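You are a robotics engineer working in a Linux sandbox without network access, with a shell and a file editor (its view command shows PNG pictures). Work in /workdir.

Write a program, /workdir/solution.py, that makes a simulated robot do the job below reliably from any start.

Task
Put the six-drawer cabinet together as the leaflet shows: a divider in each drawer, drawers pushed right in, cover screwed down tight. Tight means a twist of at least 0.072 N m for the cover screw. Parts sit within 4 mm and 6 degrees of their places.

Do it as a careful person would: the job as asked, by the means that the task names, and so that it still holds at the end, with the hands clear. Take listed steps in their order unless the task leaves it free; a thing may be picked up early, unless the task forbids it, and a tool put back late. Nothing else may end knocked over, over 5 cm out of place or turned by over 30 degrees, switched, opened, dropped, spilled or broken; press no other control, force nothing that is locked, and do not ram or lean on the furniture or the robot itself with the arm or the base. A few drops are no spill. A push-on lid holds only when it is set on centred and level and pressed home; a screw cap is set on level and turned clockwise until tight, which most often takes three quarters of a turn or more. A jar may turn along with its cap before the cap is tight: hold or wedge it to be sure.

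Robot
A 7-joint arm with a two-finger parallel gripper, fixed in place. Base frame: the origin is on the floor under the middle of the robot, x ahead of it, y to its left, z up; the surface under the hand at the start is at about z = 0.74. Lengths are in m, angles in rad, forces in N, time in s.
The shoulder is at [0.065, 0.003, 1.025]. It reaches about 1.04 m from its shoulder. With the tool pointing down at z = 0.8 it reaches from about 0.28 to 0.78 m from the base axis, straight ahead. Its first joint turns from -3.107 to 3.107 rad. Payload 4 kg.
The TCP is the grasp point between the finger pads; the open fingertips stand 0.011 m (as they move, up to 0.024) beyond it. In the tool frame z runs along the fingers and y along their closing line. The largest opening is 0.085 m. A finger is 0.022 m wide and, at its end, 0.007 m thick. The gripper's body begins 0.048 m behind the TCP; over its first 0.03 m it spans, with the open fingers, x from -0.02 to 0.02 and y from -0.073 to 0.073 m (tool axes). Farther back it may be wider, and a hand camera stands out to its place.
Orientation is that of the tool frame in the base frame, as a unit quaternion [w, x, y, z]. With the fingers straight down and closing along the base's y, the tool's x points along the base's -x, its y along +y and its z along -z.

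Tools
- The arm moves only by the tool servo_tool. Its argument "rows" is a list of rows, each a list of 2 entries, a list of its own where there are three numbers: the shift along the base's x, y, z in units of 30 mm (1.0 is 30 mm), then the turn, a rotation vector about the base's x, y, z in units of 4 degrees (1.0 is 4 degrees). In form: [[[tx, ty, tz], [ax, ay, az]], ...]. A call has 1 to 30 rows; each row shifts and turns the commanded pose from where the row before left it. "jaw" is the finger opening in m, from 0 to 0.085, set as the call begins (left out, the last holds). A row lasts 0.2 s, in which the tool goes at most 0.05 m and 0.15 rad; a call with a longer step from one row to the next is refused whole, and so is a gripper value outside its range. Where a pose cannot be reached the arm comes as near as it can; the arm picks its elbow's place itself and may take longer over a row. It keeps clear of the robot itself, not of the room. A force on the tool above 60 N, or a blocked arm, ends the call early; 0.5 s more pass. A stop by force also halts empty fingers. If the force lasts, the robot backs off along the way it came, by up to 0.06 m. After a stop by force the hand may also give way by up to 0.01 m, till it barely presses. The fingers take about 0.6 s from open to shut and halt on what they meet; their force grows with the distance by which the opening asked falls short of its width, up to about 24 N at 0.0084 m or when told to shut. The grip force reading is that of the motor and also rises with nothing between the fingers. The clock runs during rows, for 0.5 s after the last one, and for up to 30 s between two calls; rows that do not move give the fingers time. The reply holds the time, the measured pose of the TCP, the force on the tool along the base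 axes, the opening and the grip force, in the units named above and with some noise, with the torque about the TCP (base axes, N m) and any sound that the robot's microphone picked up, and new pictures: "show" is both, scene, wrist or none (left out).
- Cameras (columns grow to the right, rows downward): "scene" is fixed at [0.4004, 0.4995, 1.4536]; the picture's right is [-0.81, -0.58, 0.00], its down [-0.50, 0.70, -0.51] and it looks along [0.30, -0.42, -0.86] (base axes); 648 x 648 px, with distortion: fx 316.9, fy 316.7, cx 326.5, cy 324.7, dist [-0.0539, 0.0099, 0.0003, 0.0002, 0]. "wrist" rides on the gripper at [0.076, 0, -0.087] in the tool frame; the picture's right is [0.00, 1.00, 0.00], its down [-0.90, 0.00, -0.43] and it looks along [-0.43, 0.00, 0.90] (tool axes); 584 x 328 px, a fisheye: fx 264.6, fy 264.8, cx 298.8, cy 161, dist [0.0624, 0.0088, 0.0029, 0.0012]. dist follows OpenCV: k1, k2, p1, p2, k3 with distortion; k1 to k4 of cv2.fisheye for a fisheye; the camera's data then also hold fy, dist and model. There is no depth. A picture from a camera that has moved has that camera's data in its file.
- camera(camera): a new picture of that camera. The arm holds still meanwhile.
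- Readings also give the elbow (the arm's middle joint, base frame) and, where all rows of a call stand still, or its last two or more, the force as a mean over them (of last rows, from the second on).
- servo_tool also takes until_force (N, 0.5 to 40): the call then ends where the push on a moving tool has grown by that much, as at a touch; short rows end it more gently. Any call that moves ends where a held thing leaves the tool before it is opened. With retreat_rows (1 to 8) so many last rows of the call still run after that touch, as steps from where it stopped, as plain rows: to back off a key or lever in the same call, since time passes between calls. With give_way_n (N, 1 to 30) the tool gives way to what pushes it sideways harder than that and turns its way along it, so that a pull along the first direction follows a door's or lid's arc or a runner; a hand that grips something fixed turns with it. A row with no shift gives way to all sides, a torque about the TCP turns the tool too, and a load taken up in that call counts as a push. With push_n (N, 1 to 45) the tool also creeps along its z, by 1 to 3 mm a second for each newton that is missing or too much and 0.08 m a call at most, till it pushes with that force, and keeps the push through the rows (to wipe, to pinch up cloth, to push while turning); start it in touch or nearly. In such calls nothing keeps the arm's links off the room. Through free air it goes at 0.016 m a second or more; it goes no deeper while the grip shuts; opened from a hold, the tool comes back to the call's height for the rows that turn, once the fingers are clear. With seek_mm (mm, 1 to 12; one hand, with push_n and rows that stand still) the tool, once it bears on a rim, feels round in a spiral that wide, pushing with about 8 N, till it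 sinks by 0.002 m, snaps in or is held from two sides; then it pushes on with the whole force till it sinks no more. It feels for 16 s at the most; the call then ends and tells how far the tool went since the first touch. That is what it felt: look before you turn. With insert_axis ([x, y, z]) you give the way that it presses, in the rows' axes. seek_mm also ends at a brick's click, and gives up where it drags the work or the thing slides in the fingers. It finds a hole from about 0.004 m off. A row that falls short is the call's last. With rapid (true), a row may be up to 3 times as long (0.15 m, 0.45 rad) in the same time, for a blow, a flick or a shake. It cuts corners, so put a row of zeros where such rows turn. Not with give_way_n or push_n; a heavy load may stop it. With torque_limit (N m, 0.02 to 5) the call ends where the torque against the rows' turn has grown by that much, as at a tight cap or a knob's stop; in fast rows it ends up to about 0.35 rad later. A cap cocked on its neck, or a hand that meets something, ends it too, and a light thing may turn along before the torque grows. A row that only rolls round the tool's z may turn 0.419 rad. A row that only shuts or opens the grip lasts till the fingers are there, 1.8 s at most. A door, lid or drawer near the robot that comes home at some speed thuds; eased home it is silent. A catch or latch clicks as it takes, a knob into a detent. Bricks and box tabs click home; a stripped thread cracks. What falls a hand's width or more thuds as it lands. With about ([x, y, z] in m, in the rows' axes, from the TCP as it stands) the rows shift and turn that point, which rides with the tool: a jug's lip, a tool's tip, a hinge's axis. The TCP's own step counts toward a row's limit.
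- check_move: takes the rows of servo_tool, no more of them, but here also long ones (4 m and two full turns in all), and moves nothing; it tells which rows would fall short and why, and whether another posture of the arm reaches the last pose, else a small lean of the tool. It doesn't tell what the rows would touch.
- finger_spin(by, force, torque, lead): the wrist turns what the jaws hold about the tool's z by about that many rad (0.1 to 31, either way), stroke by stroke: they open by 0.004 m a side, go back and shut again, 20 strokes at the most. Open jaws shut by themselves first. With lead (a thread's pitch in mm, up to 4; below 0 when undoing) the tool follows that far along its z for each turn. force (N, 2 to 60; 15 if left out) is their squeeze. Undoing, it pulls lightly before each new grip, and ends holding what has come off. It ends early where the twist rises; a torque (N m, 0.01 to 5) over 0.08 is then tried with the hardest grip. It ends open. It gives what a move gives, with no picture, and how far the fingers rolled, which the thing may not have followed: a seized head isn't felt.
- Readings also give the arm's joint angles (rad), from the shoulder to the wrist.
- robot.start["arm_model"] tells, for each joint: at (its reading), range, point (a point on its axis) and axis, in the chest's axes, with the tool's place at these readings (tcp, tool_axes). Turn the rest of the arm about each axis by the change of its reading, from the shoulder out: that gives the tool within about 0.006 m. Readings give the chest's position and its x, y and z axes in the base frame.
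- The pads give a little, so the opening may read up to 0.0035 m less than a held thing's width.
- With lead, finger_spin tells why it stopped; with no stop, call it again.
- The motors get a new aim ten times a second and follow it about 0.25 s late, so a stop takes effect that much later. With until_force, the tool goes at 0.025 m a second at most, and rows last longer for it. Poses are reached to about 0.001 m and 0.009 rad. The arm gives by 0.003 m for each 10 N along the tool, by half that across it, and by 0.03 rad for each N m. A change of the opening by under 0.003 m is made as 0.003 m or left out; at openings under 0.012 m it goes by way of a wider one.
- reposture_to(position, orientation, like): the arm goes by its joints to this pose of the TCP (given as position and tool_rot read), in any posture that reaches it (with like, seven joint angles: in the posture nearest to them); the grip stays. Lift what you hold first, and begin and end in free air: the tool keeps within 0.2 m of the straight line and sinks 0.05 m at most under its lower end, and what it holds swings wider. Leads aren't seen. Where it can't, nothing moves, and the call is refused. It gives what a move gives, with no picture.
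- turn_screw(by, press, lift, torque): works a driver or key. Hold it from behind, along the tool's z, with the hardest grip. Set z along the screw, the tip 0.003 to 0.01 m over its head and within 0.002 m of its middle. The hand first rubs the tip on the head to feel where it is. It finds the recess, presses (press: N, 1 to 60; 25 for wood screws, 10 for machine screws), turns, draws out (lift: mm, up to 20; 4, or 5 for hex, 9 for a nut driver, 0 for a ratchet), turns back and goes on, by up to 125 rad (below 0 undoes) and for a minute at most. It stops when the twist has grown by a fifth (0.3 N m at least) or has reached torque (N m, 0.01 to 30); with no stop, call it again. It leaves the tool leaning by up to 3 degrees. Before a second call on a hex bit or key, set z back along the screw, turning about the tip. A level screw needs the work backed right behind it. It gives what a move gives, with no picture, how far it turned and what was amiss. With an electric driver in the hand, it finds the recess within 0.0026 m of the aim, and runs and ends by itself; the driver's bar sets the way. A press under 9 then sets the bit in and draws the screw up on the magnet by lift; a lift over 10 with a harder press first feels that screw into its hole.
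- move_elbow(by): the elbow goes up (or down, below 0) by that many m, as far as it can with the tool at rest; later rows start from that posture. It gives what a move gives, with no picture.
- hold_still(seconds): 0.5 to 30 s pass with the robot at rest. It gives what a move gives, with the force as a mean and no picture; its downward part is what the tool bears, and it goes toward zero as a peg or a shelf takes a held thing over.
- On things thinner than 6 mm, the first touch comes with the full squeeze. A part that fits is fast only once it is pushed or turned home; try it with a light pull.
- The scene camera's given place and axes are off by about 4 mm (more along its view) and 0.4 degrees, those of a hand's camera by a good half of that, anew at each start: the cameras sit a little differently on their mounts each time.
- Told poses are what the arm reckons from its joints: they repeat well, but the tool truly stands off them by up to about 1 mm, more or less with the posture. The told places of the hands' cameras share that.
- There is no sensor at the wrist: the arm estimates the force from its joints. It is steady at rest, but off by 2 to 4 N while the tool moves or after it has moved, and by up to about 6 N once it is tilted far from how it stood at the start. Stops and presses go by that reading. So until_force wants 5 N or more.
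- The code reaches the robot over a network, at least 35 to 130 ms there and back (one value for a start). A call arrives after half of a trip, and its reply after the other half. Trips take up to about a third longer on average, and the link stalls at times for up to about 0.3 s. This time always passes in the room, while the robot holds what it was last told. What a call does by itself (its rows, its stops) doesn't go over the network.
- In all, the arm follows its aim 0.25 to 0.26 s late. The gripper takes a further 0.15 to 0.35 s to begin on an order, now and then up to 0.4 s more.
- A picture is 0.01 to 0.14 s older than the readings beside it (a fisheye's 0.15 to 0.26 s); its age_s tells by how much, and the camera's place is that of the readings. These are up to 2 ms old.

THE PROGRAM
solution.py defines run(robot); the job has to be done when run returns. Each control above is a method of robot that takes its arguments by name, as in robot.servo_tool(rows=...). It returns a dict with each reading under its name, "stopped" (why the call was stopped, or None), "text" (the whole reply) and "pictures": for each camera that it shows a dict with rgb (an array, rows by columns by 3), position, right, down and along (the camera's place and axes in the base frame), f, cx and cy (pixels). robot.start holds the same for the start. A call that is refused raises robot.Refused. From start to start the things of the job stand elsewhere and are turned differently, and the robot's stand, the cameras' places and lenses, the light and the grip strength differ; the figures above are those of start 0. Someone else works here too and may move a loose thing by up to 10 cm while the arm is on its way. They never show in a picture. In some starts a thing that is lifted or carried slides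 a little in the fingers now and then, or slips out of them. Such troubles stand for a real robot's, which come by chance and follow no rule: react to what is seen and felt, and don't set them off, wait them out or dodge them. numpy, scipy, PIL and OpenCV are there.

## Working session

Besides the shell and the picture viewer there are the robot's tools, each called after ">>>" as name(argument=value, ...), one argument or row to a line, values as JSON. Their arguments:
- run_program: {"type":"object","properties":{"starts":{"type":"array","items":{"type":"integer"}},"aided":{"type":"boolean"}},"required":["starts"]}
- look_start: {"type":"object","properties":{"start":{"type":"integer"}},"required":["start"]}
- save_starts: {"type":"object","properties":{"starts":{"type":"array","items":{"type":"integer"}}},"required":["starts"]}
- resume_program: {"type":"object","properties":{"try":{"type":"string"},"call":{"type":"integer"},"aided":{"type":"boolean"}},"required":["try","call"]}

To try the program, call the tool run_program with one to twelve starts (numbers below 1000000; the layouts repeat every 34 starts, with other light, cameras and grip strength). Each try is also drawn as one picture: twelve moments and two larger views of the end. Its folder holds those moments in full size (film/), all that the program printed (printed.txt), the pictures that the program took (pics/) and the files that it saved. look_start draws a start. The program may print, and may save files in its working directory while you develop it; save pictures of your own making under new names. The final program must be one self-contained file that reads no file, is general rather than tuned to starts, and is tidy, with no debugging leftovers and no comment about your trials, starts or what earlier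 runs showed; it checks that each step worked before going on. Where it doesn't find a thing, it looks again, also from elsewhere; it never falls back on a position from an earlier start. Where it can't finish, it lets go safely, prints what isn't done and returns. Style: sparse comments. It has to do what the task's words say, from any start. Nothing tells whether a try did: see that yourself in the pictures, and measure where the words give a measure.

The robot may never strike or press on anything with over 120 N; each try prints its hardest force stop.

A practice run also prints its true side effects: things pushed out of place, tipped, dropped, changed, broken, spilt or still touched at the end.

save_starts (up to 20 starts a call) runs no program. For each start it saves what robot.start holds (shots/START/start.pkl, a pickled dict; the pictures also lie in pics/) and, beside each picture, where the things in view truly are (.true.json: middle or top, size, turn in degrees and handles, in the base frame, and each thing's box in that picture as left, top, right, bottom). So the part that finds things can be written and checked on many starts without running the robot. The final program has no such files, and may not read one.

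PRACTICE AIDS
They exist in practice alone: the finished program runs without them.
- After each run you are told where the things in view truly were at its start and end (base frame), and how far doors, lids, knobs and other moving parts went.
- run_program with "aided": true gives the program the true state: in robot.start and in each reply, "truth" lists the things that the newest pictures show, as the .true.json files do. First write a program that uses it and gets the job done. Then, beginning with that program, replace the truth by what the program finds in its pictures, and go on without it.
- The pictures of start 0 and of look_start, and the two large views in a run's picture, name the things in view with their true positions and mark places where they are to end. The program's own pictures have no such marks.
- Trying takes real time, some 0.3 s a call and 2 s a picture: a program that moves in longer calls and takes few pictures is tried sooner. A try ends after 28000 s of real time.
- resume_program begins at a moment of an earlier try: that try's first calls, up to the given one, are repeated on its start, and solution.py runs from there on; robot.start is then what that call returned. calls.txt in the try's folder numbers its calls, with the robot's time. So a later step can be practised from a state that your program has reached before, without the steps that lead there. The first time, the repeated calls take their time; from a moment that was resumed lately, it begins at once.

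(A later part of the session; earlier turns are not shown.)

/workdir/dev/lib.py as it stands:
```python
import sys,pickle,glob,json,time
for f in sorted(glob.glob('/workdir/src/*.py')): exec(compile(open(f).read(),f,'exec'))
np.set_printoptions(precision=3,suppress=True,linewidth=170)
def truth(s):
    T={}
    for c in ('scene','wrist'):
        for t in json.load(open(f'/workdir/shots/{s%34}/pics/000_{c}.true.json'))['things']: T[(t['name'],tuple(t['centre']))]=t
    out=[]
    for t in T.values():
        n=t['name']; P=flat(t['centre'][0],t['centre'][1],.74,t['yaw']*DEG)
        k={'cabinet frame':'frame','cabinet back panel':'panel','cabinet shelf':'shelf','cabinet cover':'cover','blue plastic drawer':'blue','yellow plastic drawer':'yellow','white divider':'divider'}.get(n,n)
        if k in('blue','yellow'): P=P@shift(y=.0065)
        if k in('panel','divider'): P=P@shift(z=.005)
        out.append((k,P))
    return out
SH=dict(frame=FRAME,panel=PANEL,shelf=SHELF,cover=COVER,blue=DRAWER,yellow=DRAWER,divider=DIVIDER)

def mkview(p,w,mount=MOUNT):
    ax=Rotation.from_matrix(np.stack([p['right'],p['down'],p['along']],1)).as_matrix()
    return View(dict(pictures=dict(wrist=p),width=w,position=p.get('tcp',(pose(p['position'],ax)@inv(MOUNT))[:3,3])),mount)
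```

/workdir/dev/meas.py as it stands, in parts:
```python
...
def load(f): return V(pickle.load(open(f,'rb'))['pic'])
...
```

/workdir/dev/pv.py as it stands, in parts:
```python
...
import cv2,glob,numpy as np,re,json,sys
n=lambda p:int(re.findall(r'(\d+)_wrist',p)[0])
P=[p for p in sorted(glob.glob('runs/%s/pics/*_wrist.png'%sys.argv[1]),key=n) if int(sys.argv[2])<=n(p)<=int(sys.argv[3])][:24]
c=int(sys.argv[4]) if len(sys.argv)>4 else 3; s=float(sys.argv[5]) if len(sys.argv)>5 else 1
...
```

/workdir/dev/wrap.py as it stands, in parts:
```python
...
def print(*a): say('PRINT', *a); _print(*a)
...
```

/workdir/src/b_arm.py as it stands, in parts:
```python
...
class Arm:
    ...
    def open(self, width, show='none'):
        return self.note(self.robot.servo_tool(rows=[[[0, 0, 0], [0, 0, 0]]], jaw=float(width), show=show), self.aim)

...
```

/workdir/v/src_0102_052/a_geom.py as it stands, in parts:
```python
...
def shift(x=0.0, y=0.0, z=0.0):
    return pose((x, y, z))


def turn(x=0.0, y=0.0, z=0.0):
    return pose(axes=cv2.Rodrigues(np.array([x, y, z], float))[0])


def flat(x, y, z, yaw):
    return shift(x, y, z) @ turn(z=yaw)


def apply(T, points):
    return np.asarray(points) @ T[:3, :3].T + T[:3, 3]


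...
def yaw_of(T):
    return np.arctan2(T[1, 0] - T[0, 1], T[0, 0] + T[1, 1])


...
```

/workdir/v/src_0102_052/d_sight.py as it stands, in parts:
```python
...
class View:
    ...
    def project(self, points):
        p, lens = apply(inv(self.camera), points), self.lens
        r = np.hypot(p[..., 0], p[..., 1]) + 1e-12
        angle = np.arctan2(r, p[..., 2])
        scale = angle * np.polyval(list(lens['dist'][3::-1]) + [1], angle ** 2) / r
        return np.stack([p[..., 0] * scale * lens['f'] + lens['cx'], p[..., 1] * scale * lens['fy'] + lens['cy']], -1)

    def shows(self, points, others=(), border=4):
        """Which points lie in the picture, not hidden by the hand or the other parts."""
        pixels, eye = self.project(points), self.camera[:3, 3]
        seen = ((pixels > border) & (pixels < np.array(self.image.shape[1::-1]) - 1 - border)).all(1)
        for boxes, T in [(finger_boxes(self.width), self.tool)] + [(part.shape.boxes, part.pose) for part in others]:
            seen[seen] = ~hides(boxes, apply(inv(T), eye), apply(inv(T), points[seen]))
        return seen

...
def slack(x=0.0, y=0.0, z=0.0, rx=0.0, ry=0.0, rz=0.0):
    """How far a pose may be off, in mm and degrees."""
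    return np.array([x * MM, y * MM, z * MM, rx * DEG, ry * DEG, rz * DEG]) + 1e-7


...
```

View /workdir/v/b.png

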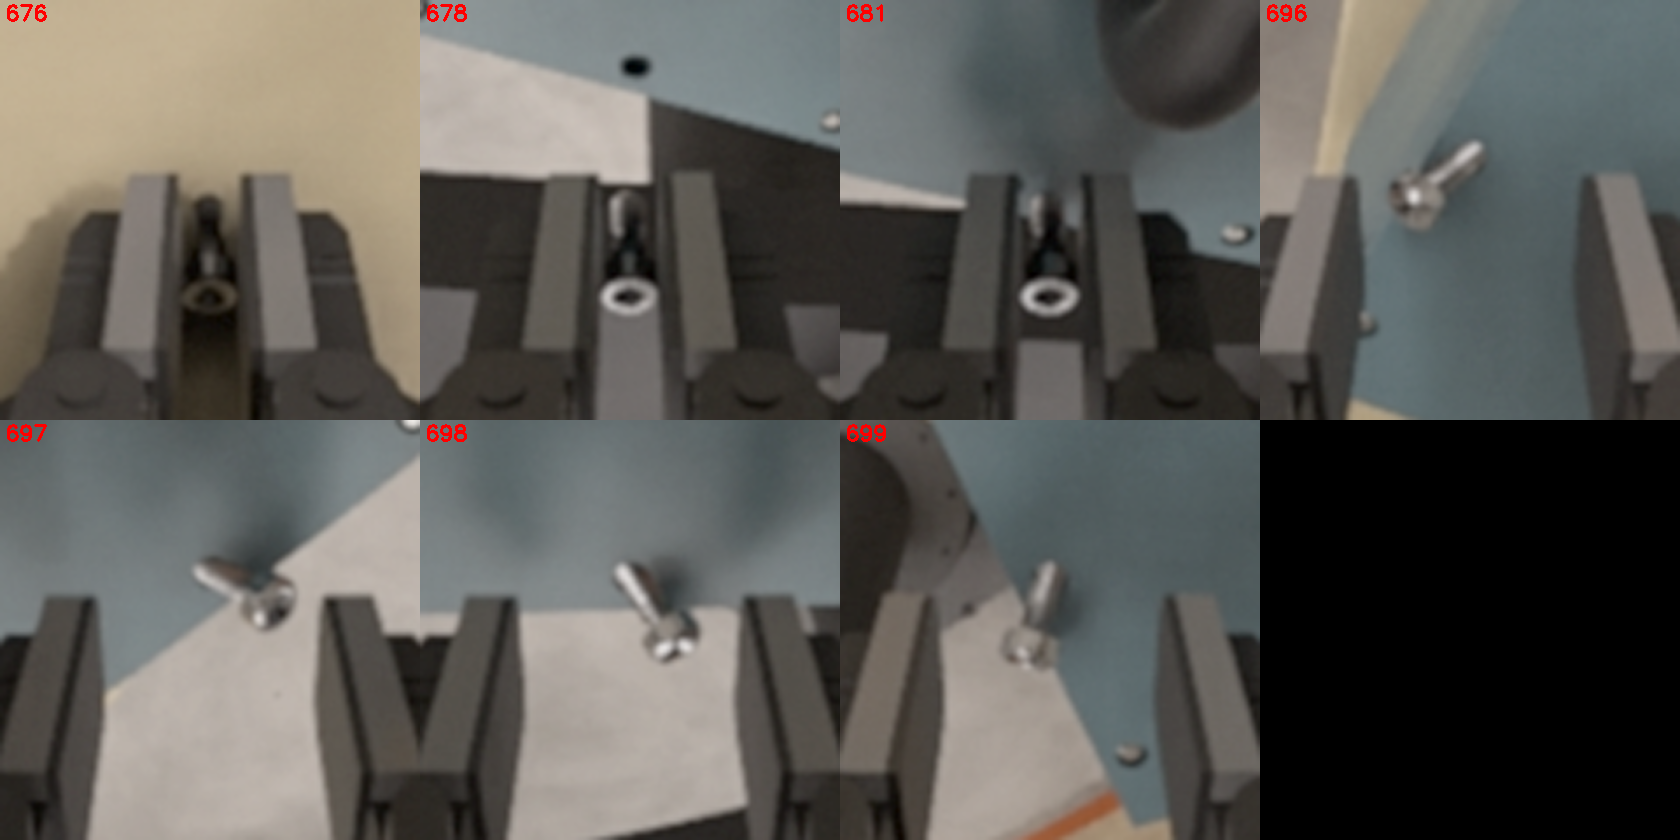

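View /workdir/v/a.png

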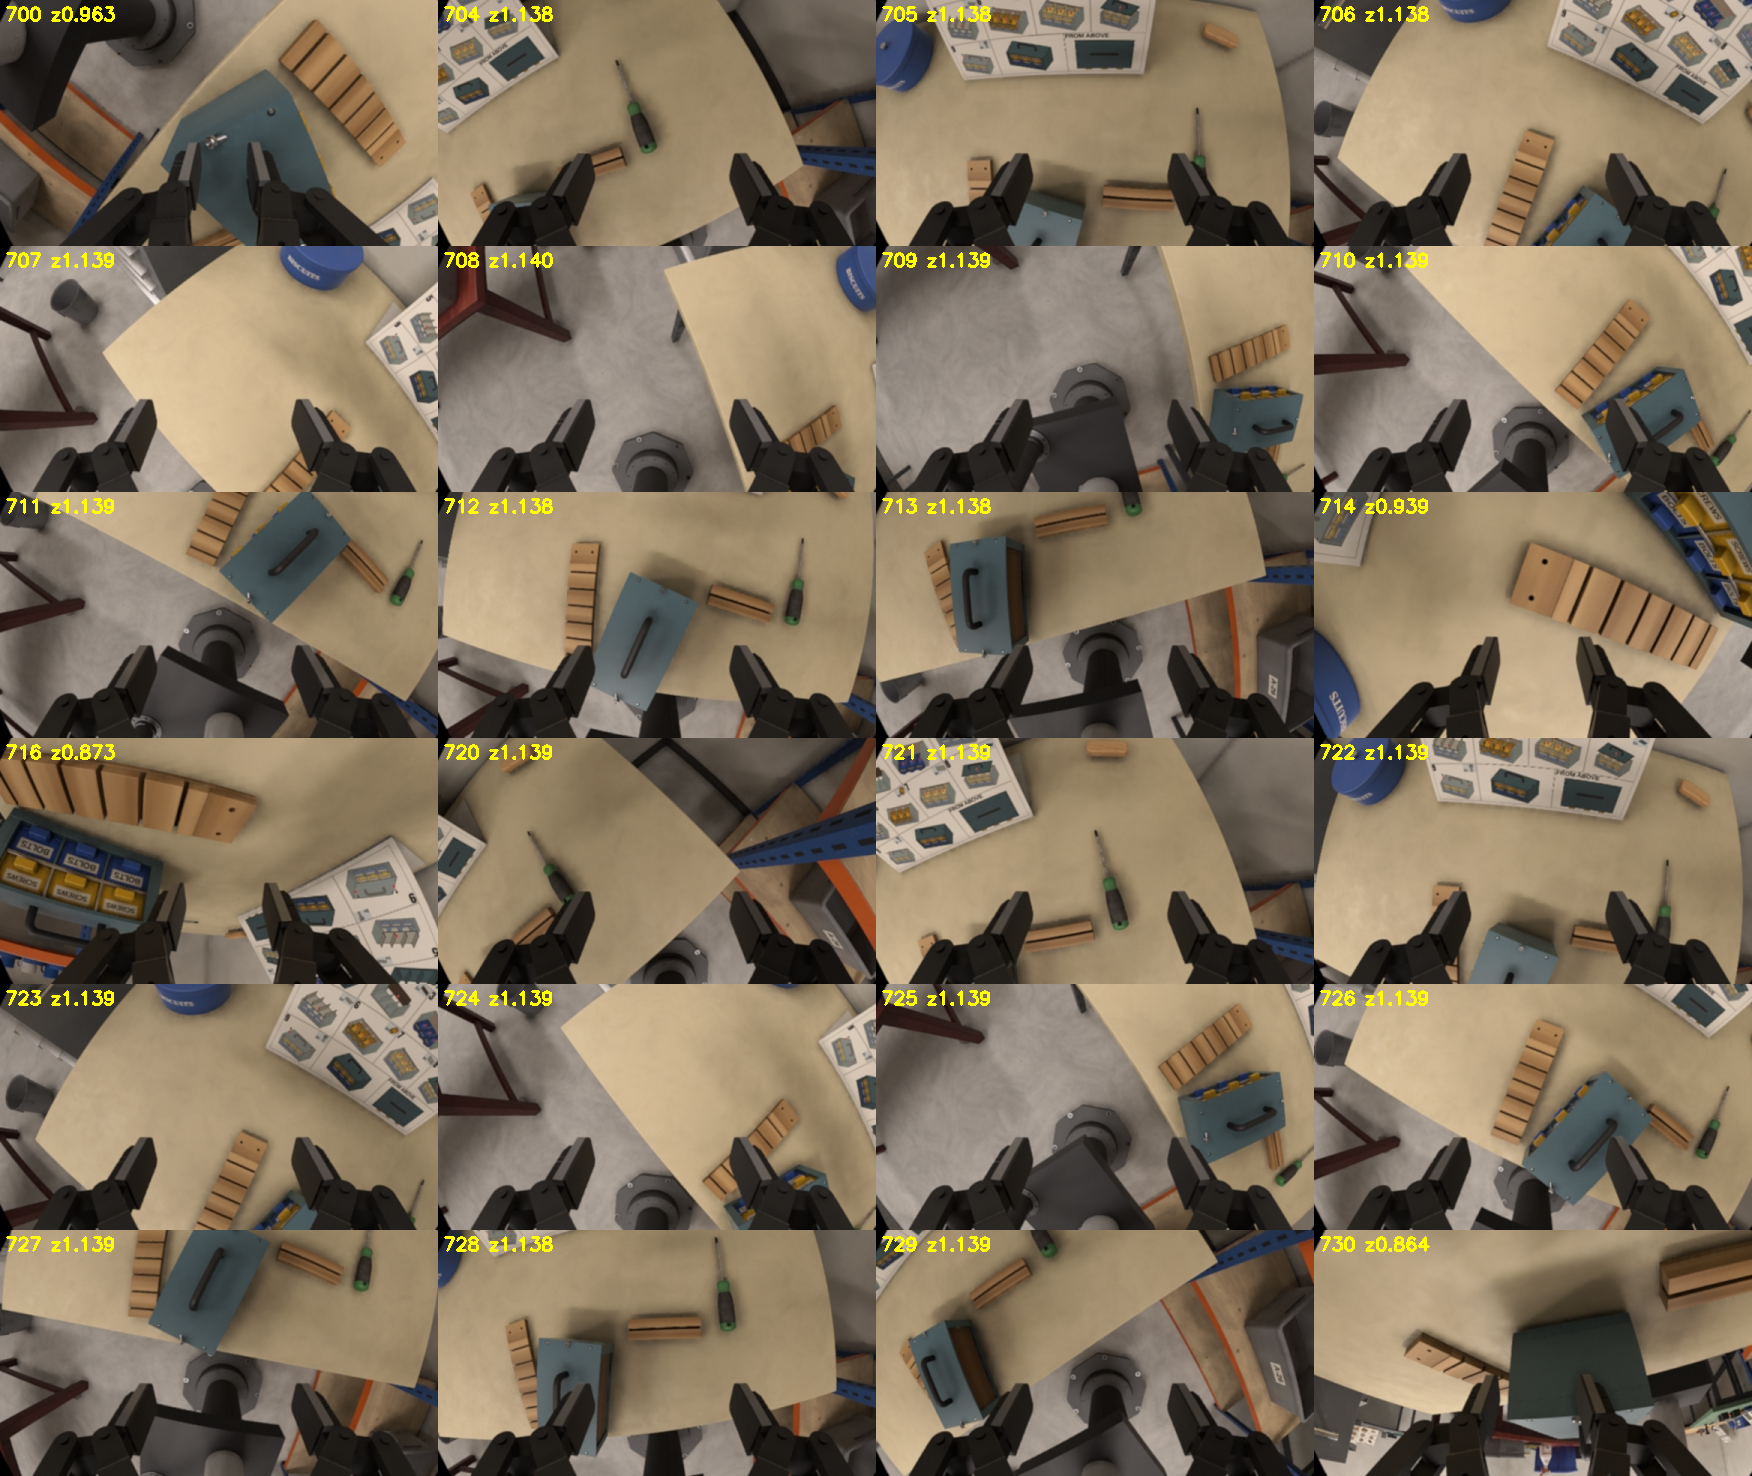

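```bash
cd /workdir && sed -n 250,460p src/d_sight.py; sed -n '/^class Turned/,/^class Lines/p' src/a_geom.py
```

```text
        figure = np.float32(np.clip(0.5 - out, 0, 1))
        score = np.nan_to_num(cv2.matchTemplate(steel, figure, cv2.TM_CCOEFF_NORMED, mask=np.float32(out < 4)), posinf=0)
        cell = np.unravel_index(score.argmax(), score.shape)
        options.append((flat(*spot + np.r_[xy[28:, 28:][cell], 0], yaw) @ LYING, score[cell]))
    options.sort(key=lambda option: -option[1])
    ends = options[0], next(option for option in options if option[0][:3, 2] @ options[0][0][:3, 2] < -0.8)
    fits = [(*fit(SCREW, T, views, slack(1, 1, 0, rz=3), pose(spot), parts)[:2], match) for T, match in ends]
    return max(fits, key=lambda option: option[1] + option[2])


def screw_in_hole(views, seat):
    """The pose of a screw in a wide hole, upright or leaning on the rim, and how well the pictures bear it out."""
    options, pivot = [fit(SCREW, seat, views, slack(1.5, 1.5, 0))[:2]], seat @ shift(z=0.0035)
    for angle in np.arange(8) * np.pi / 4:
        T = nudge(seat, slack(rx=10 * np.cos(angle), ry=10 * np.sin(angle)), pivot)
        T, share, _ = fit(SCREW, T, views, slack(0.5, 0.5, 0.5, 4, 4), pivot)
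        options.append((T, share - 0.08))
    return max(options, key=lambda option: option[1])


def screw_near(views, spot, table, parts):
    """The pose of a screw that lies or stands near a spot on a plain level; None if the pictures show something else."""
    T, share, match = lying_screw(views, spot, table, parts)
    foot = shift(*apply(T, SCREW.centre)[:2], spot[2])
    for stance in (foot, foot @ shift(z=0.0175) @ DOWN):
        standing, borne, count = fit(SCREW, stance, views, slack(7, 7, 0), pose(spot), parts)
        if borne > share + 0.1 and count > 40:
            T, share = standing, borne
    metal, beside = [], []
    for view in views:
        grey = view.likeness('grey', table)
        metal.append(grey[view.cells(view.project(apply(T, np.linspace(0.002, 0.016, 8)[:, None] * UP)))].mean())
        angles = np.arange(120) * 3 * DEG
        circle = np.c_[np.cos(angles), np.sin(angles)] @ view.camera[:3, :2].T
        rings = apply(T, SCREW.centre) + np.arange(15, 28, 3)[:, None, None] * MM * circle
        beside.append(np.median(((grey > 0) & (view.ground(41)[1] > 0.12))[view.cells(view.project(rings))].sum(1)))
    # Metal that goes on beyond a screw's length may be the shaft of a tool.
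    return T if max(metal) > 0.2 and match + share > (1.13 if min(beside) < 2 else 1.28) else None


def support(shape, T, views, others=()):
    """The share of the outline that the pictures bear out; a middling one if little of it is seen."""
    sets = [Edges(view, shape, T, others, 2) for view in views]
    return (sum(edges.match(0.8) for edges in sets) + 3) / (sum(edges.worth.sum() for edges in sets) + 10)


def facing(shape, T, views, others=()):
    """By how much the pictures favour the pose over the same turned about."""
    return support(shape.marks(), T, views, others) - support(shape.marks(), T @ ABOUT, views, others)


def calibrate(views, known, mount, height):
    """Adjusts the camera's mount, the table's height, the parts' poses and the arm's small errors to one another."""
    pairs, parts = [], [part for part in known if not part.base]
    for (i, view), (j, part) in itertools.product(enumerate(views), enumerate(parts)):
        others = [other for other in known if other is not part]
        if view.shows(apply(part.pose, part.shape.corners)).sum() >= 4:
            T, share, count = fit(part.shape, part.pose, [view], slack(9, 9, 4, rz=4), others=others)
            if share > 0.35 and count > 60:
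                pairs.append((i, j, T, others))
    doubt = np.concatenate([slack(3, 3, 3, 0.3, 0.3, 0.3), [0.5 * MM]]
                           + [slack(0.4, 0.4, 0.4, 0.04, 0.04, 0.04)] * len(views) + [slack(30, 30, 0, rz=20)] * len(parts))
    state, tools, places = np.zeros(len(doubt)), [view.tool for view in views], [part.pose for part in parts]
    sets = [Edges(views[i], parts[j].shape, T, others, 2) for i, j, T, others in pairs]
    pads = [Edges(view, PADS, fit(PADS, view.tool, [view], slack(5, 5, 8))[0], (), 2) for view in views[::2]]
    for spread in (8, 3, 1.5, 1.0, 0.7, 0.7):
        if spread < 1.5:
            sets = [Edges(views[i], parts[j].shape, parts[j].pose, others, 2 * spread) for i, j, _, others in pairs]
        normal, pull = np.diag(1 / doubt ** 2), -state / doubt ** 2
        for (i, j, _, _), edges in zip(pairs, sets):
            edges.match(min(spread, 1))
            miss, by_part = edges.misfit(parts[j].pose, places[j])
            by_mount, by_arm = (-edges.misfit(parts[j].pose, pivot)[1] for pivot in (views[i].camera, tools[i]))
            motion = np.c_[by_mount, by_part[:, 2], by_arm, by_part]
            columns = np.r_[0:7, 7 + 6 * i + np.arange(6), 7 + 6 * (len(views) + j) + np.arange(6)]
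            weighed = motion.T * edges.trust(miss, spread)
            normal[np.ix_(columns, columns)] += weighed @ motion
            pull[columns] += weighed @ miss
        for edges, step in zip(pads, state[7:].reshape(-1, 6)[::2]):
            edges.match(1)
            miss, motion = edges.misfit(nudge(edges.view.tool, step, edges.view.tool), edges.view.camera)
            normal[:6, :6] += motion.T * edges.trust(miss, spread) @ motion
            pull[:6] -= motion.T * edges.trust(miss, spread) @ miss
        state += np.linalg.solve(normal, pull)
        steps, fixed = state[7:].reshape(-1, 6), nudge(mount, state[:6], mount)
        for view, tool, step in zip(views, tools, steps):
            view.camera = nudge(tool, step, tool) @ fixed
        for part, place, step in zip(parts, places, steps[len(views):]):
            part.move_to(shift(z=state[6]) @ nudge(place, step, place))
    return fixed, height + state[6]


# ---------------------------------------------------------------- finding a part that lies anyhow

def evidence(views, points, colour, plan, parts):
    """Per point, from -1 to 1, how far the pictures tell of something of this colour that is none of the parts."""
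    votes = np.array([np.float32(view.likeness(colour, plan.table))[view.cells(view.project(points))] for view in views])
    some = np.flatnonzero((votes > 0.3).sum(0) > len(views) // 8)
    votes, voters = votes[:, some], np.full(len(some), 0.25 * len(views))
    for view, vote in zip(views, votes):
        eye, seen = view.camera[:3, 3], view.shows(points[some], parts)
        vote *= seen
        rays = points[some[vote > 0]] - eye
        new = view.shows(eye + 3 * rays, [part for part in parts if part.kind.colour == colour])
        new &= plan.top[cells_under(eye + rays * (plan.height - eye[2]) / np.minimum(rays[:, 2:], -MM))]
        vote[vote > 0] *= np.where(new, 1, 0.25)
        voters += 0.75 * seen
    total = np.full(len(points), -1.0)
    total[some] = np.maximum((np.minimum(votes, 1.5 * votes).sum(0) - 0.5) / voters, -1)
    return total


class Search:
    """Anneals many poses of a shape toward those that fill a field of evidence and put their edges on the pictures'."""

    def __init__(self, shape, field, origin, cell, views, parts):
        self.shape, self.field, self.origin, self.cell = shape, field, origin, cell
        self.views, self.rng = [(view, view.edges(parts)) for view in views], np.random.default_rng(0)
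        self.middle = (shape.points.min(0) + shape.points.max(0)) / 2 * UP
        self.radius = np.linalg.norm(shape.high - shape.centre)
        chosen = np.linspace(0, len(shape.points) - 1, 60).astype(int)
        self.edge, self.tangents = shape.points[chosen] - self.middle, unit(shape.tangents[chosen])
        pull = np.minimum(0.7 * cell, shape.high - shape.centre)
        inner = np.r_[shape.points[chosen], (shape.points[chosen[::2]] + shape.points[chosen[::-2]]) / 2]
        self.inner = np.clip(inner, shape.low + pull, shape.high - pull) - self.middle

    def score(self, R, at, blur):
        """blur is how far a pose may be off."""
        turned = R.as_matrix().transpose(0, 2, 1)
        cells = (self.inner @ turned + at[:, None] - self.origin) / self.cell
        score = ndimage.map_coordinates(self.field, cells.transpose(2, 0, 1), order=1, cval=-1).mean(1)
        points, tangents = self.edge @ turned + at[:, None], self.tangents @ turned
        for view, distances in self.views if blur < 0.15 * self.radius else ():
            pixels = view.project(points)
            along = view.project(points + 1e-4 * tangents) - pixels
            bins = np.rint(np.arctan2(along[..., 0], -along[..., 1]) * 12 / np.pi).astype(int) % 12
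            near = 1 / (1 + (distances[(bins, *view.cells(pixels))] / (1 + blur * 600)) ** 2)
            score += 1.5 * near.mean(1) / len(self.views)
        return score

    def anyhow(self, spot):
        """Starts from poses turned every way, where there is evidence near the spot."""
        points = self.origin + self.cell * np.indices(self.field.shape).reshape(3, -1).T
        marked = ndimage.gaussian_filter(np.maximum(self.field, 0), self.radius / self.cell / 4).ravel() ** 3 + 1e-15
        marked *= np.exp(-np.sum((points - spot) ** 2, 1) / (0.5 * self.radius + 0.025) ** 2)
        at, R = self.rng.choice(points, 30000, p=marked / marked.sum()), Rotation.from_quat(self.rng.normal(size=(30000, 4)))
        return self.anneal(R, at, self.score(R, at, self.radius), 0.3, 1)

    def resting(self, places):
        """Starts from these poses, slid and swung on the table."""
        level, T = np.array([1, 1, 0, 0, 0, 1]), np.array(places)[self.rng.integers(len(places), size=30000)]
        noise = self.rng.uniform(-1, 1, (len(T), 6)) * level
        at = T[:, :3] @ np.r_[self.middle, 1] + (0.4 * self.radius + 0.02) * noise[:, :3]
        R = Rotation.from_rotvec(np.pi * noise[:, 3:]) * Rotation.from_matrix(T[:, :3, :3])
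        return self.anneal(R, at, self.score(R, at, 0.08 * self.radius), 0.08, level)

    def anneal(self, R, at, scores, widest, free):
        """The distinct poses that come out, the best first."""
        for stage, spread in enumerate(np.geomspace(widest, 0.006, 24)):
            keep = np.argsort(-scores)[:max(16, int(500 * 0.8 ** stage))]
            noise = self.rng.normal(size=(len(keep), 30, 6)) * spread * free * (np.arange(30) > 0)[:, None]
            at = (at[keep, None] + 0.5 * self.radius * noise[..., :3]).reshape(-1, 3)
            R = Rotation.from_rotvec(noise[..., 3:].reshape(-1, 3)) * R[np.repeat(keep, 30)]
            scores = self.score(R, at, spread * self.radius)
            best = scores.reshape(-1, 30).argmax(1) + 30 * np.arange(len(keep))
            R, at, scores = R[best], at[best], scores[best]
        found = []
        for i in np.argsort(-scores):
            T = pose(at[i], R[i].as_matrix()) @ pose(-self.middle)
            if all(self.shape.apart(T, other) > 0.004 for other in found):
                found.append(T)
        return found

    def filled(self, T):
        return self.score(Rotation.from_matrix(T[None, :3, :3]), apply(T, [self.middle]), self.radius)[0]


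def locate(part, views, far_views, spot, plan, parts):
    """The pose of a part that lies anyhow near a spot, and how well the pictures bear it out."""
    shape, height = part.shape, plan.height
    radius = np.linalg.norm(shape.high - shape.centre)
    cell, reach = min(0.004, radius / 14), 1.2 * radius + 0.025
    origin = np.r_[spot[:2] - reach, max(height - cell / 2, spot[2] - reach)]
    grid = np.stack(np.mgrid[tuple(slice(a, b, cell) for a, b in zip(origin, spot + reach))], -1)
    points = grid.reshape(-1, 3)
    field = np.minimum(evidence(views + far_views, points, part.kind.colour, plan, parts), plan.top[cells_under(points)])
    for other in parts:
        field[field > -1] -= inside(other.shape.boxes, apply(inv(other.pose), points[field > -1]), -cell / 2)
    search = Search(shape, (field - (points[:, 2] < height)).reshape(grid.shape[:3]), origin, cell, views, parts)
    middle, options = pose(search.middle), []
    stances = [T for T in sum(part.kind.stances, []) if apply(T, shape.corners)[:, 2].min() > -MM]
    for guess in search.anyhow(spot)[:3] + search.resting([shift(*spot[:2], height) @ T for T in stances])[:2]:
        guesses = [guess @ middle @ turn(*np.pi * axis) @ inv(middle) for axis in np.r_[np.zeros((1, 3)), np.eye(3)]]
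        for T in [max(guesses, key=lambda T: T[2, 2])] if part.kind.holder else guesses:
            for doubt in (slack(2, 2, 2, 0.5, 0.5, 0.5), slack(1, 1, 1, 2, 2, 2)):
                T, share, count = fit(shape, T, views, doubt, T @ middle, parts)
            gap_below = apply(T, shape.boxes.transpose(0, 2, 1))[..., 2].min() - height
            flat_down = gap_below < 0.005 and np.abs(T[2, :3]).max() > 0.99
            propped = any(inside(other.shape.boxes, apply(inv(other.pose) @ T, shape.skin), 0.005).any() for other in parts)
            merit = share * count / (count + 15) + 30 * min(0, gap_below + 0.003) - 0.12 * (not flat_down and not propped)
            # The shelf's upright faces take on the table's colour.
            merit += 0.02 * T[2, 2] + min(0, search.filled(T) - 0.1) * (shape is not SHELF or not flat_down)
            options.append((merit, (merit - 0.33) * count, T))
    # A pose with few edges in sight suits a bare outline well; the one that accounts for more edges is the true one.
    return max(options, key=lambda option: option[1])[2], max(option[0] for option in options)
class Turned(Shape):
    """Cylinders (radius, z0, z1 in mm) about the z axis."""

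    def __init__(self, cylinders):
        super().__init__([[-0.7 * r, 0.7 * r, -0.7 * r, 0.7 * r, z0, z1] for r, z0, z1 in cylinders])
        self.cylinders = np.array(cylinders) * MM

    def outline(self, eye):
        t = np.arctan2(eye[1], eye[0]) + np.arange(24) * np.pi / 12
        out, along = np.c_[np.cos(t), np.sin(t), 0 * t], np.c_[-np.sin(t), np.cos(t), 0 * t]
        points, tangents = [], []
        for radius, z0, z1 in self.cylinders:
            for z, faced in ((z0, eye[2] < z0), (z1, eye[2] > z1)):
                rim = np.flatnonzero((out @ eye > 0) != faced)[::1 + (radius < 3 * MM)]
                points.append(radius * out[rim] + z * UP)
                tangents.append(radius * along[rim])
            for side in out[[6, 18]]:
                points.append(radius * side + np.arange(z0 + MM, z1 - MM / 2, MM)[:, None] * UP)
                tangents.append(np.tile((z1 - z0) * UP, (len(points[-1]), 1)))
        points, tangents = np.concatenate(points), np.concatenate(tangents)
        seen = ~hides(self.boxes, eye, points) & ~hides(self.boxes, 2 * points.mean(0) - eye, points)
        return points[seen], tangents[seen]


class Lines:
```

```bash
cd /workdir && cat > dev/q61.py <<'E'
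exec(open('/workdir/dev/lib.py').read())
run='053_start64'
def pic(n,w=0.03):
    f='/workdir/runs/%s/pics/%03d_wrist.'%(run,n); p=json.load(open(f+'json')); p['rgb']=cv2.imread(f+'png')[:,:,::-1].copy()
    return mkview(p,w,MOUNT)
V=[pic(n) for n in (696,697,698,699,700)]
best=max((fit(COVER,flat(x,y,0.826,-15*DEG),V,slack(20,20,0,rz=6)) for x in (0.46,0.49,0.52) for y in (0.05,0.08,0.11)),key=lambda r:r[1]); print(best[0][:3,3],yaw_of(best[0])/DEG,best[1:])
C=best[0]; hole=shift(-0.094,0,0.007)
for v in V:
    T,s,c=fit(COVER,C,[v],slack(3,3,0.3,rz=1.5)); print(s,c,T[:3,3])
    v.camera,v.tool=inv(T@hole)@v.camera,inv(T@hole)@v.tool
R=[]
for az in range(0,360,20):
    for tilt in (20,35,50,65,80,90):
        G=turn(z=az*DEG)@turn(y=tilt*DEG)
        T,s,c=fit(SCREW,G,V,slack(2,2,3,8,8)); R.append((s,c,T))
R.sort(key=lambda r:-r[0])
for s,c,T in R[:6]: print('%.2f %d'%(s,c),T[:3,3]*1e3,apply(T,(0,0,0.0175))*1e3,np.degrees(np.arccos(T[2,2])))
pickle.dump((V,R[0][2]),open('v/q61.pkl','wb'))
E
python dev/q61.py; ls runs/053_start64/pics/*wrist.png | sed 's/.*\///;s/_wrist.png//' | sort -n | tail -32 | tr '\n' ' '
```

```text
[0.459 0.104 0.826] -15.520833545254963 (np.float64(0.4657664921875161), np.float64(1102.8010558669869))
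0.6163306897488816 313.45476653788995 [0.46  0.103 0.826]
0.6134029807911248 178.0 [0.459 0.104 0.826]
0.578885230903696 154.0 [0.458 0.104 0.826]
0.48834873813187674 326.52558682218876 [0.459 0.104 0.826]
0.4136342493448111 131.83936286353966 [0.46  0.103 0.826]
0.55 267 [ 2.222 -0.033 -2.352] [-7.667 -8.031  9.669] 46.615658120787494
0.50 268 [ 1.327  2.008 -1.57 ] [-7.113 -8.907  9.194] 52.04128198679903
0.48 271 [ 0.4    0.522 -0.108] [-8.701 -6.262 13.211] 40.43931432789162
0.47 243 [ 2.139  0.401 -0.982] [ -7.649 -12.272   6.077] 66.2091671708297
0.46 257 [ 1.526  0.327 -1.287] [ -7.288 -12.726   6.342] 64.1559044027141
0.45 245 [1.673 1.973 0.122] [-11.055  -9.607   3.307] 79.51412297692639
1881 1882 1883 1884 1885 1886 1887 1889 1892 1893 1894 1895 1896 1897 1898 1899 1900 1901 1902 1904 1906 1908 1910 1911 1912 1914 1917 1919 1921 1923 1924 1929 
```

```bash
cd /workdir && python - <<'E'
import cv2,numpy as np,glob,json
exec(open('/workdir/dev/lib.py').read())
import re
P=sorted(glob.glob('runs/053_start64/pics/*_wrist.png'),key=lambda p:int(re.findall(r'(\d+)_wrist',p)[0]))
def pic(f):
    p=json.load(open(f[:-3]+'json')); p['rgb']=cv2.imread(f)[:,:,::-1].copy(); return mkview(p,0.05,MOUNT)
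ims=[]
for f in P[-24:]+P[-200:-24:8]:
    v=pic(f); h=apply(flat(0.5635,0.0915,0.833,-15*DEG),np.array([(-0.094,0,0)]))
    if v.shows(h,border=20)[0] and v.camera[2,3]>0.86:
        u=v.project(h)[0]; im=cv2.getRectSubPix(cv2.imread(f),(80,80),tuple(map(float,u))); im=cv2.resize(im,(240,240),interpolation=cv2.INTER_CUBIC)
        cv2.putText(im,re.findall(r'(\d+)_wrist',f)[0],(5,20),0,0.6,(0,0,255),2); ims.append(im)
ims=ims[:18]
while len(ims)%6: ims.append(0*ims[0])
cv2.imwrite('v/a.png',np.vstack([np.hstack(ims[i:i+6]) for i in range(0,len(ims),6)]))
E
```

```text
(no output)
```

View /workdir/v/a.png

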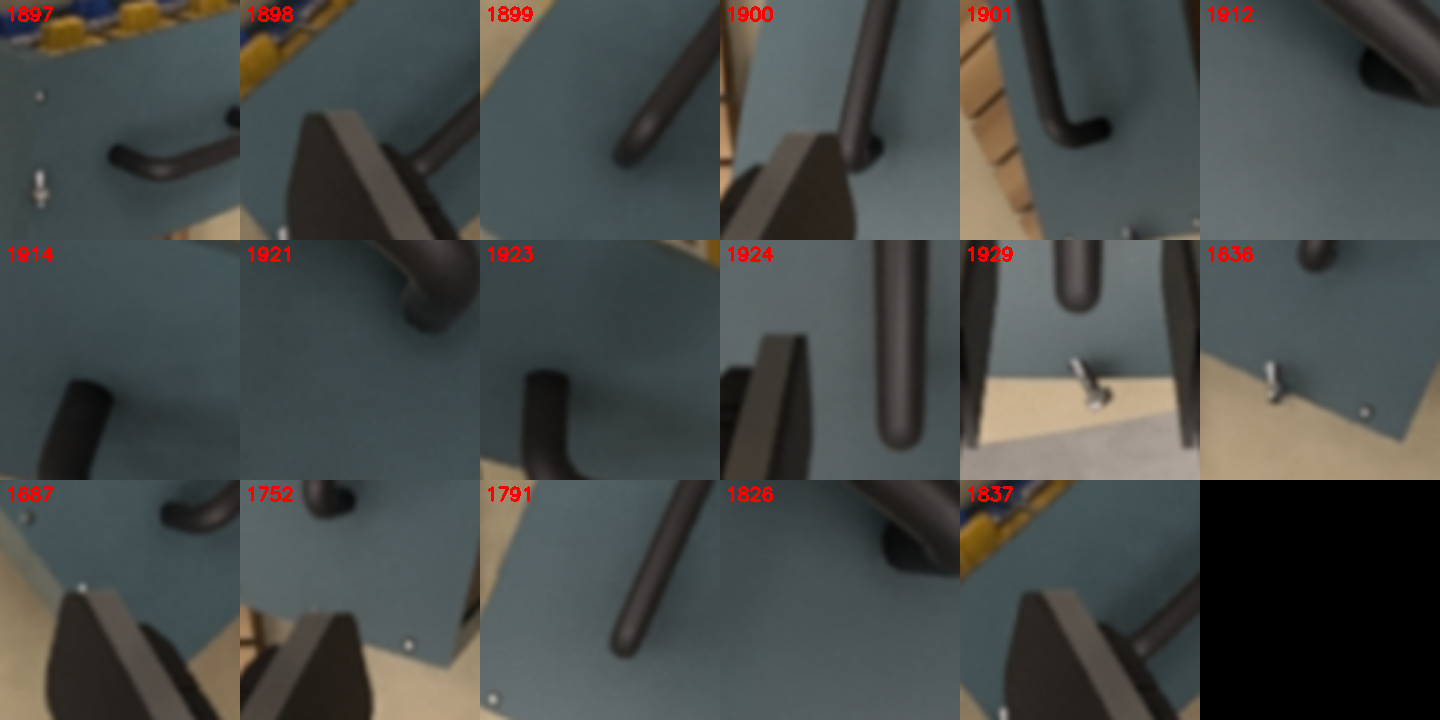

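```bash
cd /workdir && cat build.sh && cat > solution.py <<'E'
def run(robot):
    def say(r):
        print(r['position'], r['force'], r['width'], r['stopped'], [(t['name'], t['centre']) for t in r.get('truth', []) if 'cover' in t['name']])
    Z = [[0, 0, 0], [0, 0, 0]]
    say(robot.start)
    say(robot.servo_tool(rows=[[[0, 0, -10.1 / 11 / 30], [0, 0, 0]]] * 11, until_force=5))
    say(robot.servo_tool(rows=[Z], show='both'))
    say(robot.servo_tool(rows=[Z], jaw=0.0205, show='both'))
    say(robot.servo_tool(rows=[Z, Z], show='both'))
    say(robot.servo_tool(rows=[[[0, 0, 20 / 3 / 30], [0, 0, 0]]] * 3 + [Z, Z], show='both'))
E
```

```text
#!/bin/bash
# build.sh final | dev [extra.py]
cd /workdir
if [ "$1" = final ]; then cat src/*.py > solution.py; else (cat src/*.py; echo "VERBOSE = ${V:-0}"; cat dev/wrap.py $2) > solution.py; fi
python -c "import ast;ast.parse(open('solution.py').read())" && wc -l solution.py
```

>>> resume_program(
  try="053_start64",
  call=637,
  aided=true,
)

```text
start 64: the program ran to its end; ended at 1639 s after 5 calls; force stops 0; side effects: none; picture: runs/056_start64/film.png
truly, at the start (base frame, m): cabinet frame middle [0.459, 0.104, 0.786], turned 165.0 degrees; cabinet back panel middle [0.555, -0.083, 0.78], turned -97.0 degrees; cabinet shelf middle [0.69, 0.074, 0.758], turned 171.0 degrees; blue plastic drawer middle [0.455, 0.344, 0.756], turned -89.0 degrees; white divider middle [0.398, 0.232, 0.758], turned -86.0 degrees; blue plastic drawer middle [0.479, 0.604, 0.756], turned -116.0 degrees; white divider middle [0.432, 0.235, 0.758], turned -86.0 degrees; blue plastic drawer middle [0.643, 0.45, 0.756], turned -94.0 degrees; white divider middle [0.466, 0.237, 0.758], turned -86.0 degrees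; yellow plastic drawer middle [0.43, 0.424, 0.756], turned -95.0 degrees; white divider middle [0.5, 0.24, 0.758], turned -86.0 degrees; yellow plastic drawer middle [0.682, 0.366, 0.756], turned -82.0 degrees; white divider middle [0.534, 0.242, 0.758], turned -86.0 degrees; yellow plastic drawer middle [0.707, 0.552, 0.756], turned -128.0 degrees; white divider middle [0.568, 0.245, 0.758], turned -86.0 degrees; cabinet cover middle [0.432, -0.149, 0.762], turned -86.0 degrees
truly, at the end (base frame, m): cabinet frame middle [0.459, 0.102, 0.786], turned 165.0 degrees; cabinet shelf middle [0.461, 0.105, 0.808], turned 164.0 degrees; blue plastic drawer middle [0.516, 0.094, 0.772], turned 164.0 degrees; blue plastic drawer middle [0.462, 0.109, 0.772], turned 164.0 degrees; blue plastic drawer middle [0.407, 0.124, 0.772], turned 164.0 degrees; yellow plastic drawer middle [0.462, 0.109, 0.81], turned 164.0 degrees; yellow plastic drawer middle [0.516, 0.094, 0.81], turned 165.0 degrees; yellow plastic drawer middle [0.407, 0.124, 0.81], turned 164.0 degrees; cabinet cover middle [0.459, 0.102, 0.848], turned -15.0 degrees; cover screw middle [0.369, 0.128, 0.832], turned 75.0 degrees; slotted divider block middle [0.503, 0.24, 0.747], turned -86.0 degrees; slotted panel block middle [0.554, -0.083, 0.75], turned -97.0 degrees; green screwdriver middle [0.632, -0.213, 0.755], turned -4.0 degrees
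[0.3837, 0.1281, 0.8668] [0.5, -0.7, 1.3] 0.0089 None [('cabinet cover', [0.459, 0.102, 0.848])]
[0.3834, 0.1281, 0.8584] [-0.2, -0.1, 3.3] 0.0089 stopped in row 11: the force on the tool changed by as much as was asked; the commanded pose now lies on the row's line, as far along as the tool got [('cabinet cover', [0.459, 0.102, 0.848])]
[0.3834, 0.1281, 0.8584] [-0.1, -0.1, 3.1] 0.0089 None [('cabinet cover', [0.459, 0.102, 0.848]), ('cover screw', [0.37, 0.127, 0.834])]
[0.3834, 0.1281, 0.8584] [-0.1, -0.1, 2.2] 0.0201 None [('cabinet cover', [0.459, 0.102, 0.848]), ('cover screw', [0.369, 0.128, 0.832])]
[0.3834, 0.1281, 0.8583] [-0.1, -0.2, 2.3] 0.0201 None [('cabinet cover', [0.459, 0.102, 0.848]), ('cover screw', [0.369, 0.128, 0.832])]
[0.3829, 0.1285, 0.8787] [0.9, -0.3, -0.7] 0.0201 None [('cabinet cover', [0.459, 0.102, 0.848]), ('cover screw', [0.369, 0.128, 0.832])]
```

```bash
cd /workdir && cat > solution.py <<'E'
def run(robot):
    def say(r):
        print(r['position'], r['tool_rot'], r['force'], r['width'], r['stopped'], [(t['name'], t['centre']) for t in r.get('truth', []) if 'cover' in t['name']])
    Z = [[0, 0, 0], [0, 0, 0]]
    say(robot.start)
    say(robot.servo_tool(rows=[Z], show='both'))
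    say(robot.servo_tool(rows=[Z], jaw=0.0205, show='both'))
    say(robot.servo_tool(rows=[[[0, 0, 20 / 3 / 30], [0, 0, 0]]] * 3 + [Z, Z], show='both'))
E
```

```text
(no output)
```

>>> resume_program(
  try="053_start64",
  call=638,
  aided=true,
)

```text
start 64: the program ran to its end; ended at 1638 s after 3 calls; force stops 1, the hardest at 60 N; side effects: none; picture: runs/057_start64/film.png
truly, at the start (base frame, m): cabinet frame middle [0.459, 0.104, 0.786], turned 165.0 degrees; cabinet back panel middle [0.555, -0.083, 0.78], turned -97.0 degrees; cabinet shelf middle [0.69, 0.074, 0.758], turned 171.0 degrees; blue plastic drawer middle [0.455, 0.344, 0.756], turned -89.0 degrees; white divider middle [0.398, 0.232, 0.758], turned -86.0 degrees; blue plastic drawer middle [0.479, 0.604, 0.756], turned -116.0 degrees; white divider middle [0.432, 0.235, 0.758], turned -86.0 degrees; blue plastic drawer middle [0.643, 0.45, 0.756], turned -94.0 degrees; white divider middle [0.466, 0.237, 0.758], turned -86.0 degrees; yellow plastic drawer middle [0.43, 0.424, 0.756], turned -95.0 degrees; white divider middle [0.5, 0.24, 0.758], turned -86.0 degrees; yellow plastic drawer middle [0.682, 0.366, 0.756], turned -82.0 degrees; white divider middle [0.534, 0.242, 0.758], turned -86.0 degrees; yellow plastic drawer middle [0.707, 0.552, 0.756], turned -128.0 degrees; white divider middle [0.568, 0.245, 0.758], turned -86.0 degrees; cabinet cover middle [0.432, -0.149, 0.762], turned -86.0 degrees
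truly, at the end (base frame, m): cabinet frame middle [0.459, 0.103, 0.786], turned 164.0 degrees; cabinet shelf middle [0.461, 0.105, 0.808], turned 164.0 degrees; blue plastic drawer middle [0.516, 0.094, 0.772], turned 164.0 degrees; blue plastic drawer middle [0.461, 0.109, 0.772], turned 164.0 degrees; blue plastic drawer middle [0.407, 0.124, 0.772], turned 164.0 degrees; yellow plastic drawer middle [0.461, 0.109, 0.81], turned 164.0 degrees; yellow plastic drawer middle [0.516, 0.094, 0.81], turned 164.0 degrees; yellow plastic drawer middle [0.407, 0.124, 0.81], turned 164.0 degrees; cabinet cover middle [0.459, 0.102, 0.848], turned -16.0 degrees; cover screw middle [0.366, 0.125, 0.835], turned -30.0 degrees; slotted divider block middle [0.503, 0.24, 0.747], turned -86.0 degrees; slotted panel block middle [0.554, -0.083, 0.75], turned -97.0 degrees; green screwdriver middle [0.632, -0.213, 0.755], turned -4.0 degrees
[0.3835, 0.1285, 0.8583] [0.012, 0.985, 0.039, -0.166] [0.7, -0.3, 5.8] 0.0089 None [('cabinet cover', [0.459, 0.102, 0.848]), ('cover screw', [0.37, 0.127, 0.834])]
[0.3835, 0.1285, 0.8583] [0.012, 0.985, 0.039, -0.166] [0.6, -0.3, 5.7] 0.0089 None [('cabinet cover', [0.459, 0.102, 0.848]), ('cover screw', [0.37, 0.127, 0.834])]
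[0.3831, 0.1274, 0.8589] [0.012, 0.985, 0.039, -0.166] [0.5, -0.9, 1.7] 0.0129 stopped in row 1: the force on the tool passed its limit at 60 N (the readings are from after the stop); the commanded pose is now the measured one [('cabinet cover', [0.459, 0.102, 0.848]), ('cover screw', [0.366, 0.125, 0.835])]
[0.3832, 0.1278, 0.8796] [0.012, 0.985, 0.039, -0.166] [1.2, 0.2, 0.4] 0.0109 None [('cabinet cover', [0.459, 0.102, 0.848]), ('cover screw', [0.366, 0.125, 0.835])]
```

```bash
cd /workdir; grep -l "60 N" runs/*/printed.txt | head -20; grep -h "60 N" runs/*/printed.txt | cut -c1-170 | head; cat > solution.py <<'E'
def run(robot):
    def say(r):
        print(r['position'], r['force'], r['width'], r['stopped'], [(t['name'], t['centre']) for t in r.get('truth', []) if 'screw' in t['name']])
    Z = [[0, 0, 0], [0, 0, 0]]
    say(robot.start)
    say(robot.servo_tool(rows=[[[0, 0, 2.6 / 30], [0, 0, 0]]]))
    say(robot.servo_tool(rows=[Z], jaw=0.0205, show='both'))
    say(robot.servo_tool(rows=[[[0, 0, 20 / 3 / 30], [0, 0, 0]]] * 3 + [Z, Z], show='both'))
E
```

```text
runs/057_start64/printed.txt
[0.3831, 0.1274, 0.8589] [0.012, 0.985, 0.039, -0.166] [0.5, -0.9, 1.7] 0.0129 stopped in row 1: the force on the tool passed its limit at 60 N (the readings are from aft
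```

>>> resume_program(
  try="053_start64",
  call=638,
  aided=true,
)

```text
start 64: the program ran to its end; ended at 1638 s after 3 calls; force stops 0; side effects: none; picture: runs/058_start64/film.png
truly, at the start (base frame, m): cabinet frame middle [0.459, 0.104, 0.786], turned 165.0 degrees; cabinet back panel middle [0.555, -0.083, 0.78], turned -97.0 degrees; cabinet shelf middle [0.69, 0.074, 0.758], turned 171.0 degrees; blue plastic drawer middle [0.455, 0.344, 0.756], turned -89.0 degrees; white divider middle [0.398, 0.232, 0.758], turned -86.0 degrees; blue plastic drawer middle [0.479, 0.604, 0.756], turned -116.0 degrees; white divider middle [0.432, 0.235, 0.758], turned -86.0 degrees; blue plastic drawer middle [0.643, 0.45, 0.756], turned -94.0 degrees; white divider middle [0.466, 0.237, 0.758], turned -86.0 degrees; yellow plastic drawer middle [0.43, 0.424, 0.756], turned -95.0 degrees; white divider middle [0.5, 0.24, 0.758], turned -86.0 degrees; yellow plastic drawer middle [0.682, 0.366, 0.756], turned -82.0 degrees; white divider middle [0.534, 0.242, 0.758], turned -86.0 degrees; yellow plastic drawer middle [0.707, 0.552, 0.756], turned -128.0 degrees; white divider middle [0.568, 0.245, 0.758], turned -86.0 degrees; cabinet cover middle [0.432, -0.149, 0.762], turned -86.0 degrees
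truly, at the end (base frame, m): cabinet frame middle [0.459, 0.103, 0.786], turned 164.0 degrees; cabinet shelf middle [0.461, 0.105, 0.808], turned 164.0 degrees; blue plastic drawer middle [0.516, 0.094, 0.772], turned 164.0 degrees; blue plastic drawer middle [0.461, 0.109, 0.772], turned 164.0 degrees; blue plastic drawer middle [0.407, 0.124, 0.772], turned 164.0 degrees; yellow plastic drawer middle [0.461, 0.109, 0.81], turned 164.0 degrees; yellow plastic drawer middle [0.516, 0.094, 0.81], turned 164.0 degrees; yellow plastic drawer middle [0.407, 0.124, 0.81], turned 164.0 degrees; cabinet cover middle [0.459, 0.102, 0.848], turned -16.0 degrees; cover screw middle [0.385, 0.121, 0.835], turned 94.0 degrees; slotted divider block middle [0.503, 0.24, 0.747], turned -86.0 degrees; slotted panel block middle [0.554, -0.083, 0.75], turned -97.0 degrees; green screwdriver middle [0.632, -0.213, 0.755], turned -4.0 degrees
[0.3835, 0.1285, 0.8583] [0.7, -0.3, 5.8] 0.0089 None [('cover screw', [0.37, 0.127, 0.834])]
[0.3834, 0.1281, 0.8595] [1.4, -0.6, 2.9] 0.0089 None [('cover screw', [0.37, 0.127, 0.836])]
[0.3834, 0.1281, 0.8596] [1.5, -0.5, 2.8] 0.0201 None [('cover screw', [0.385, 0.121, 0.835])]
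[0.3826, 0.1282, 0.8801] [1.6, 0.4, 0.3] 0.0201 None [('cover screw', [0.385, 0.121, 0.835]), ('green screwdriver', [0.632, -0.213, 0.755])]
```

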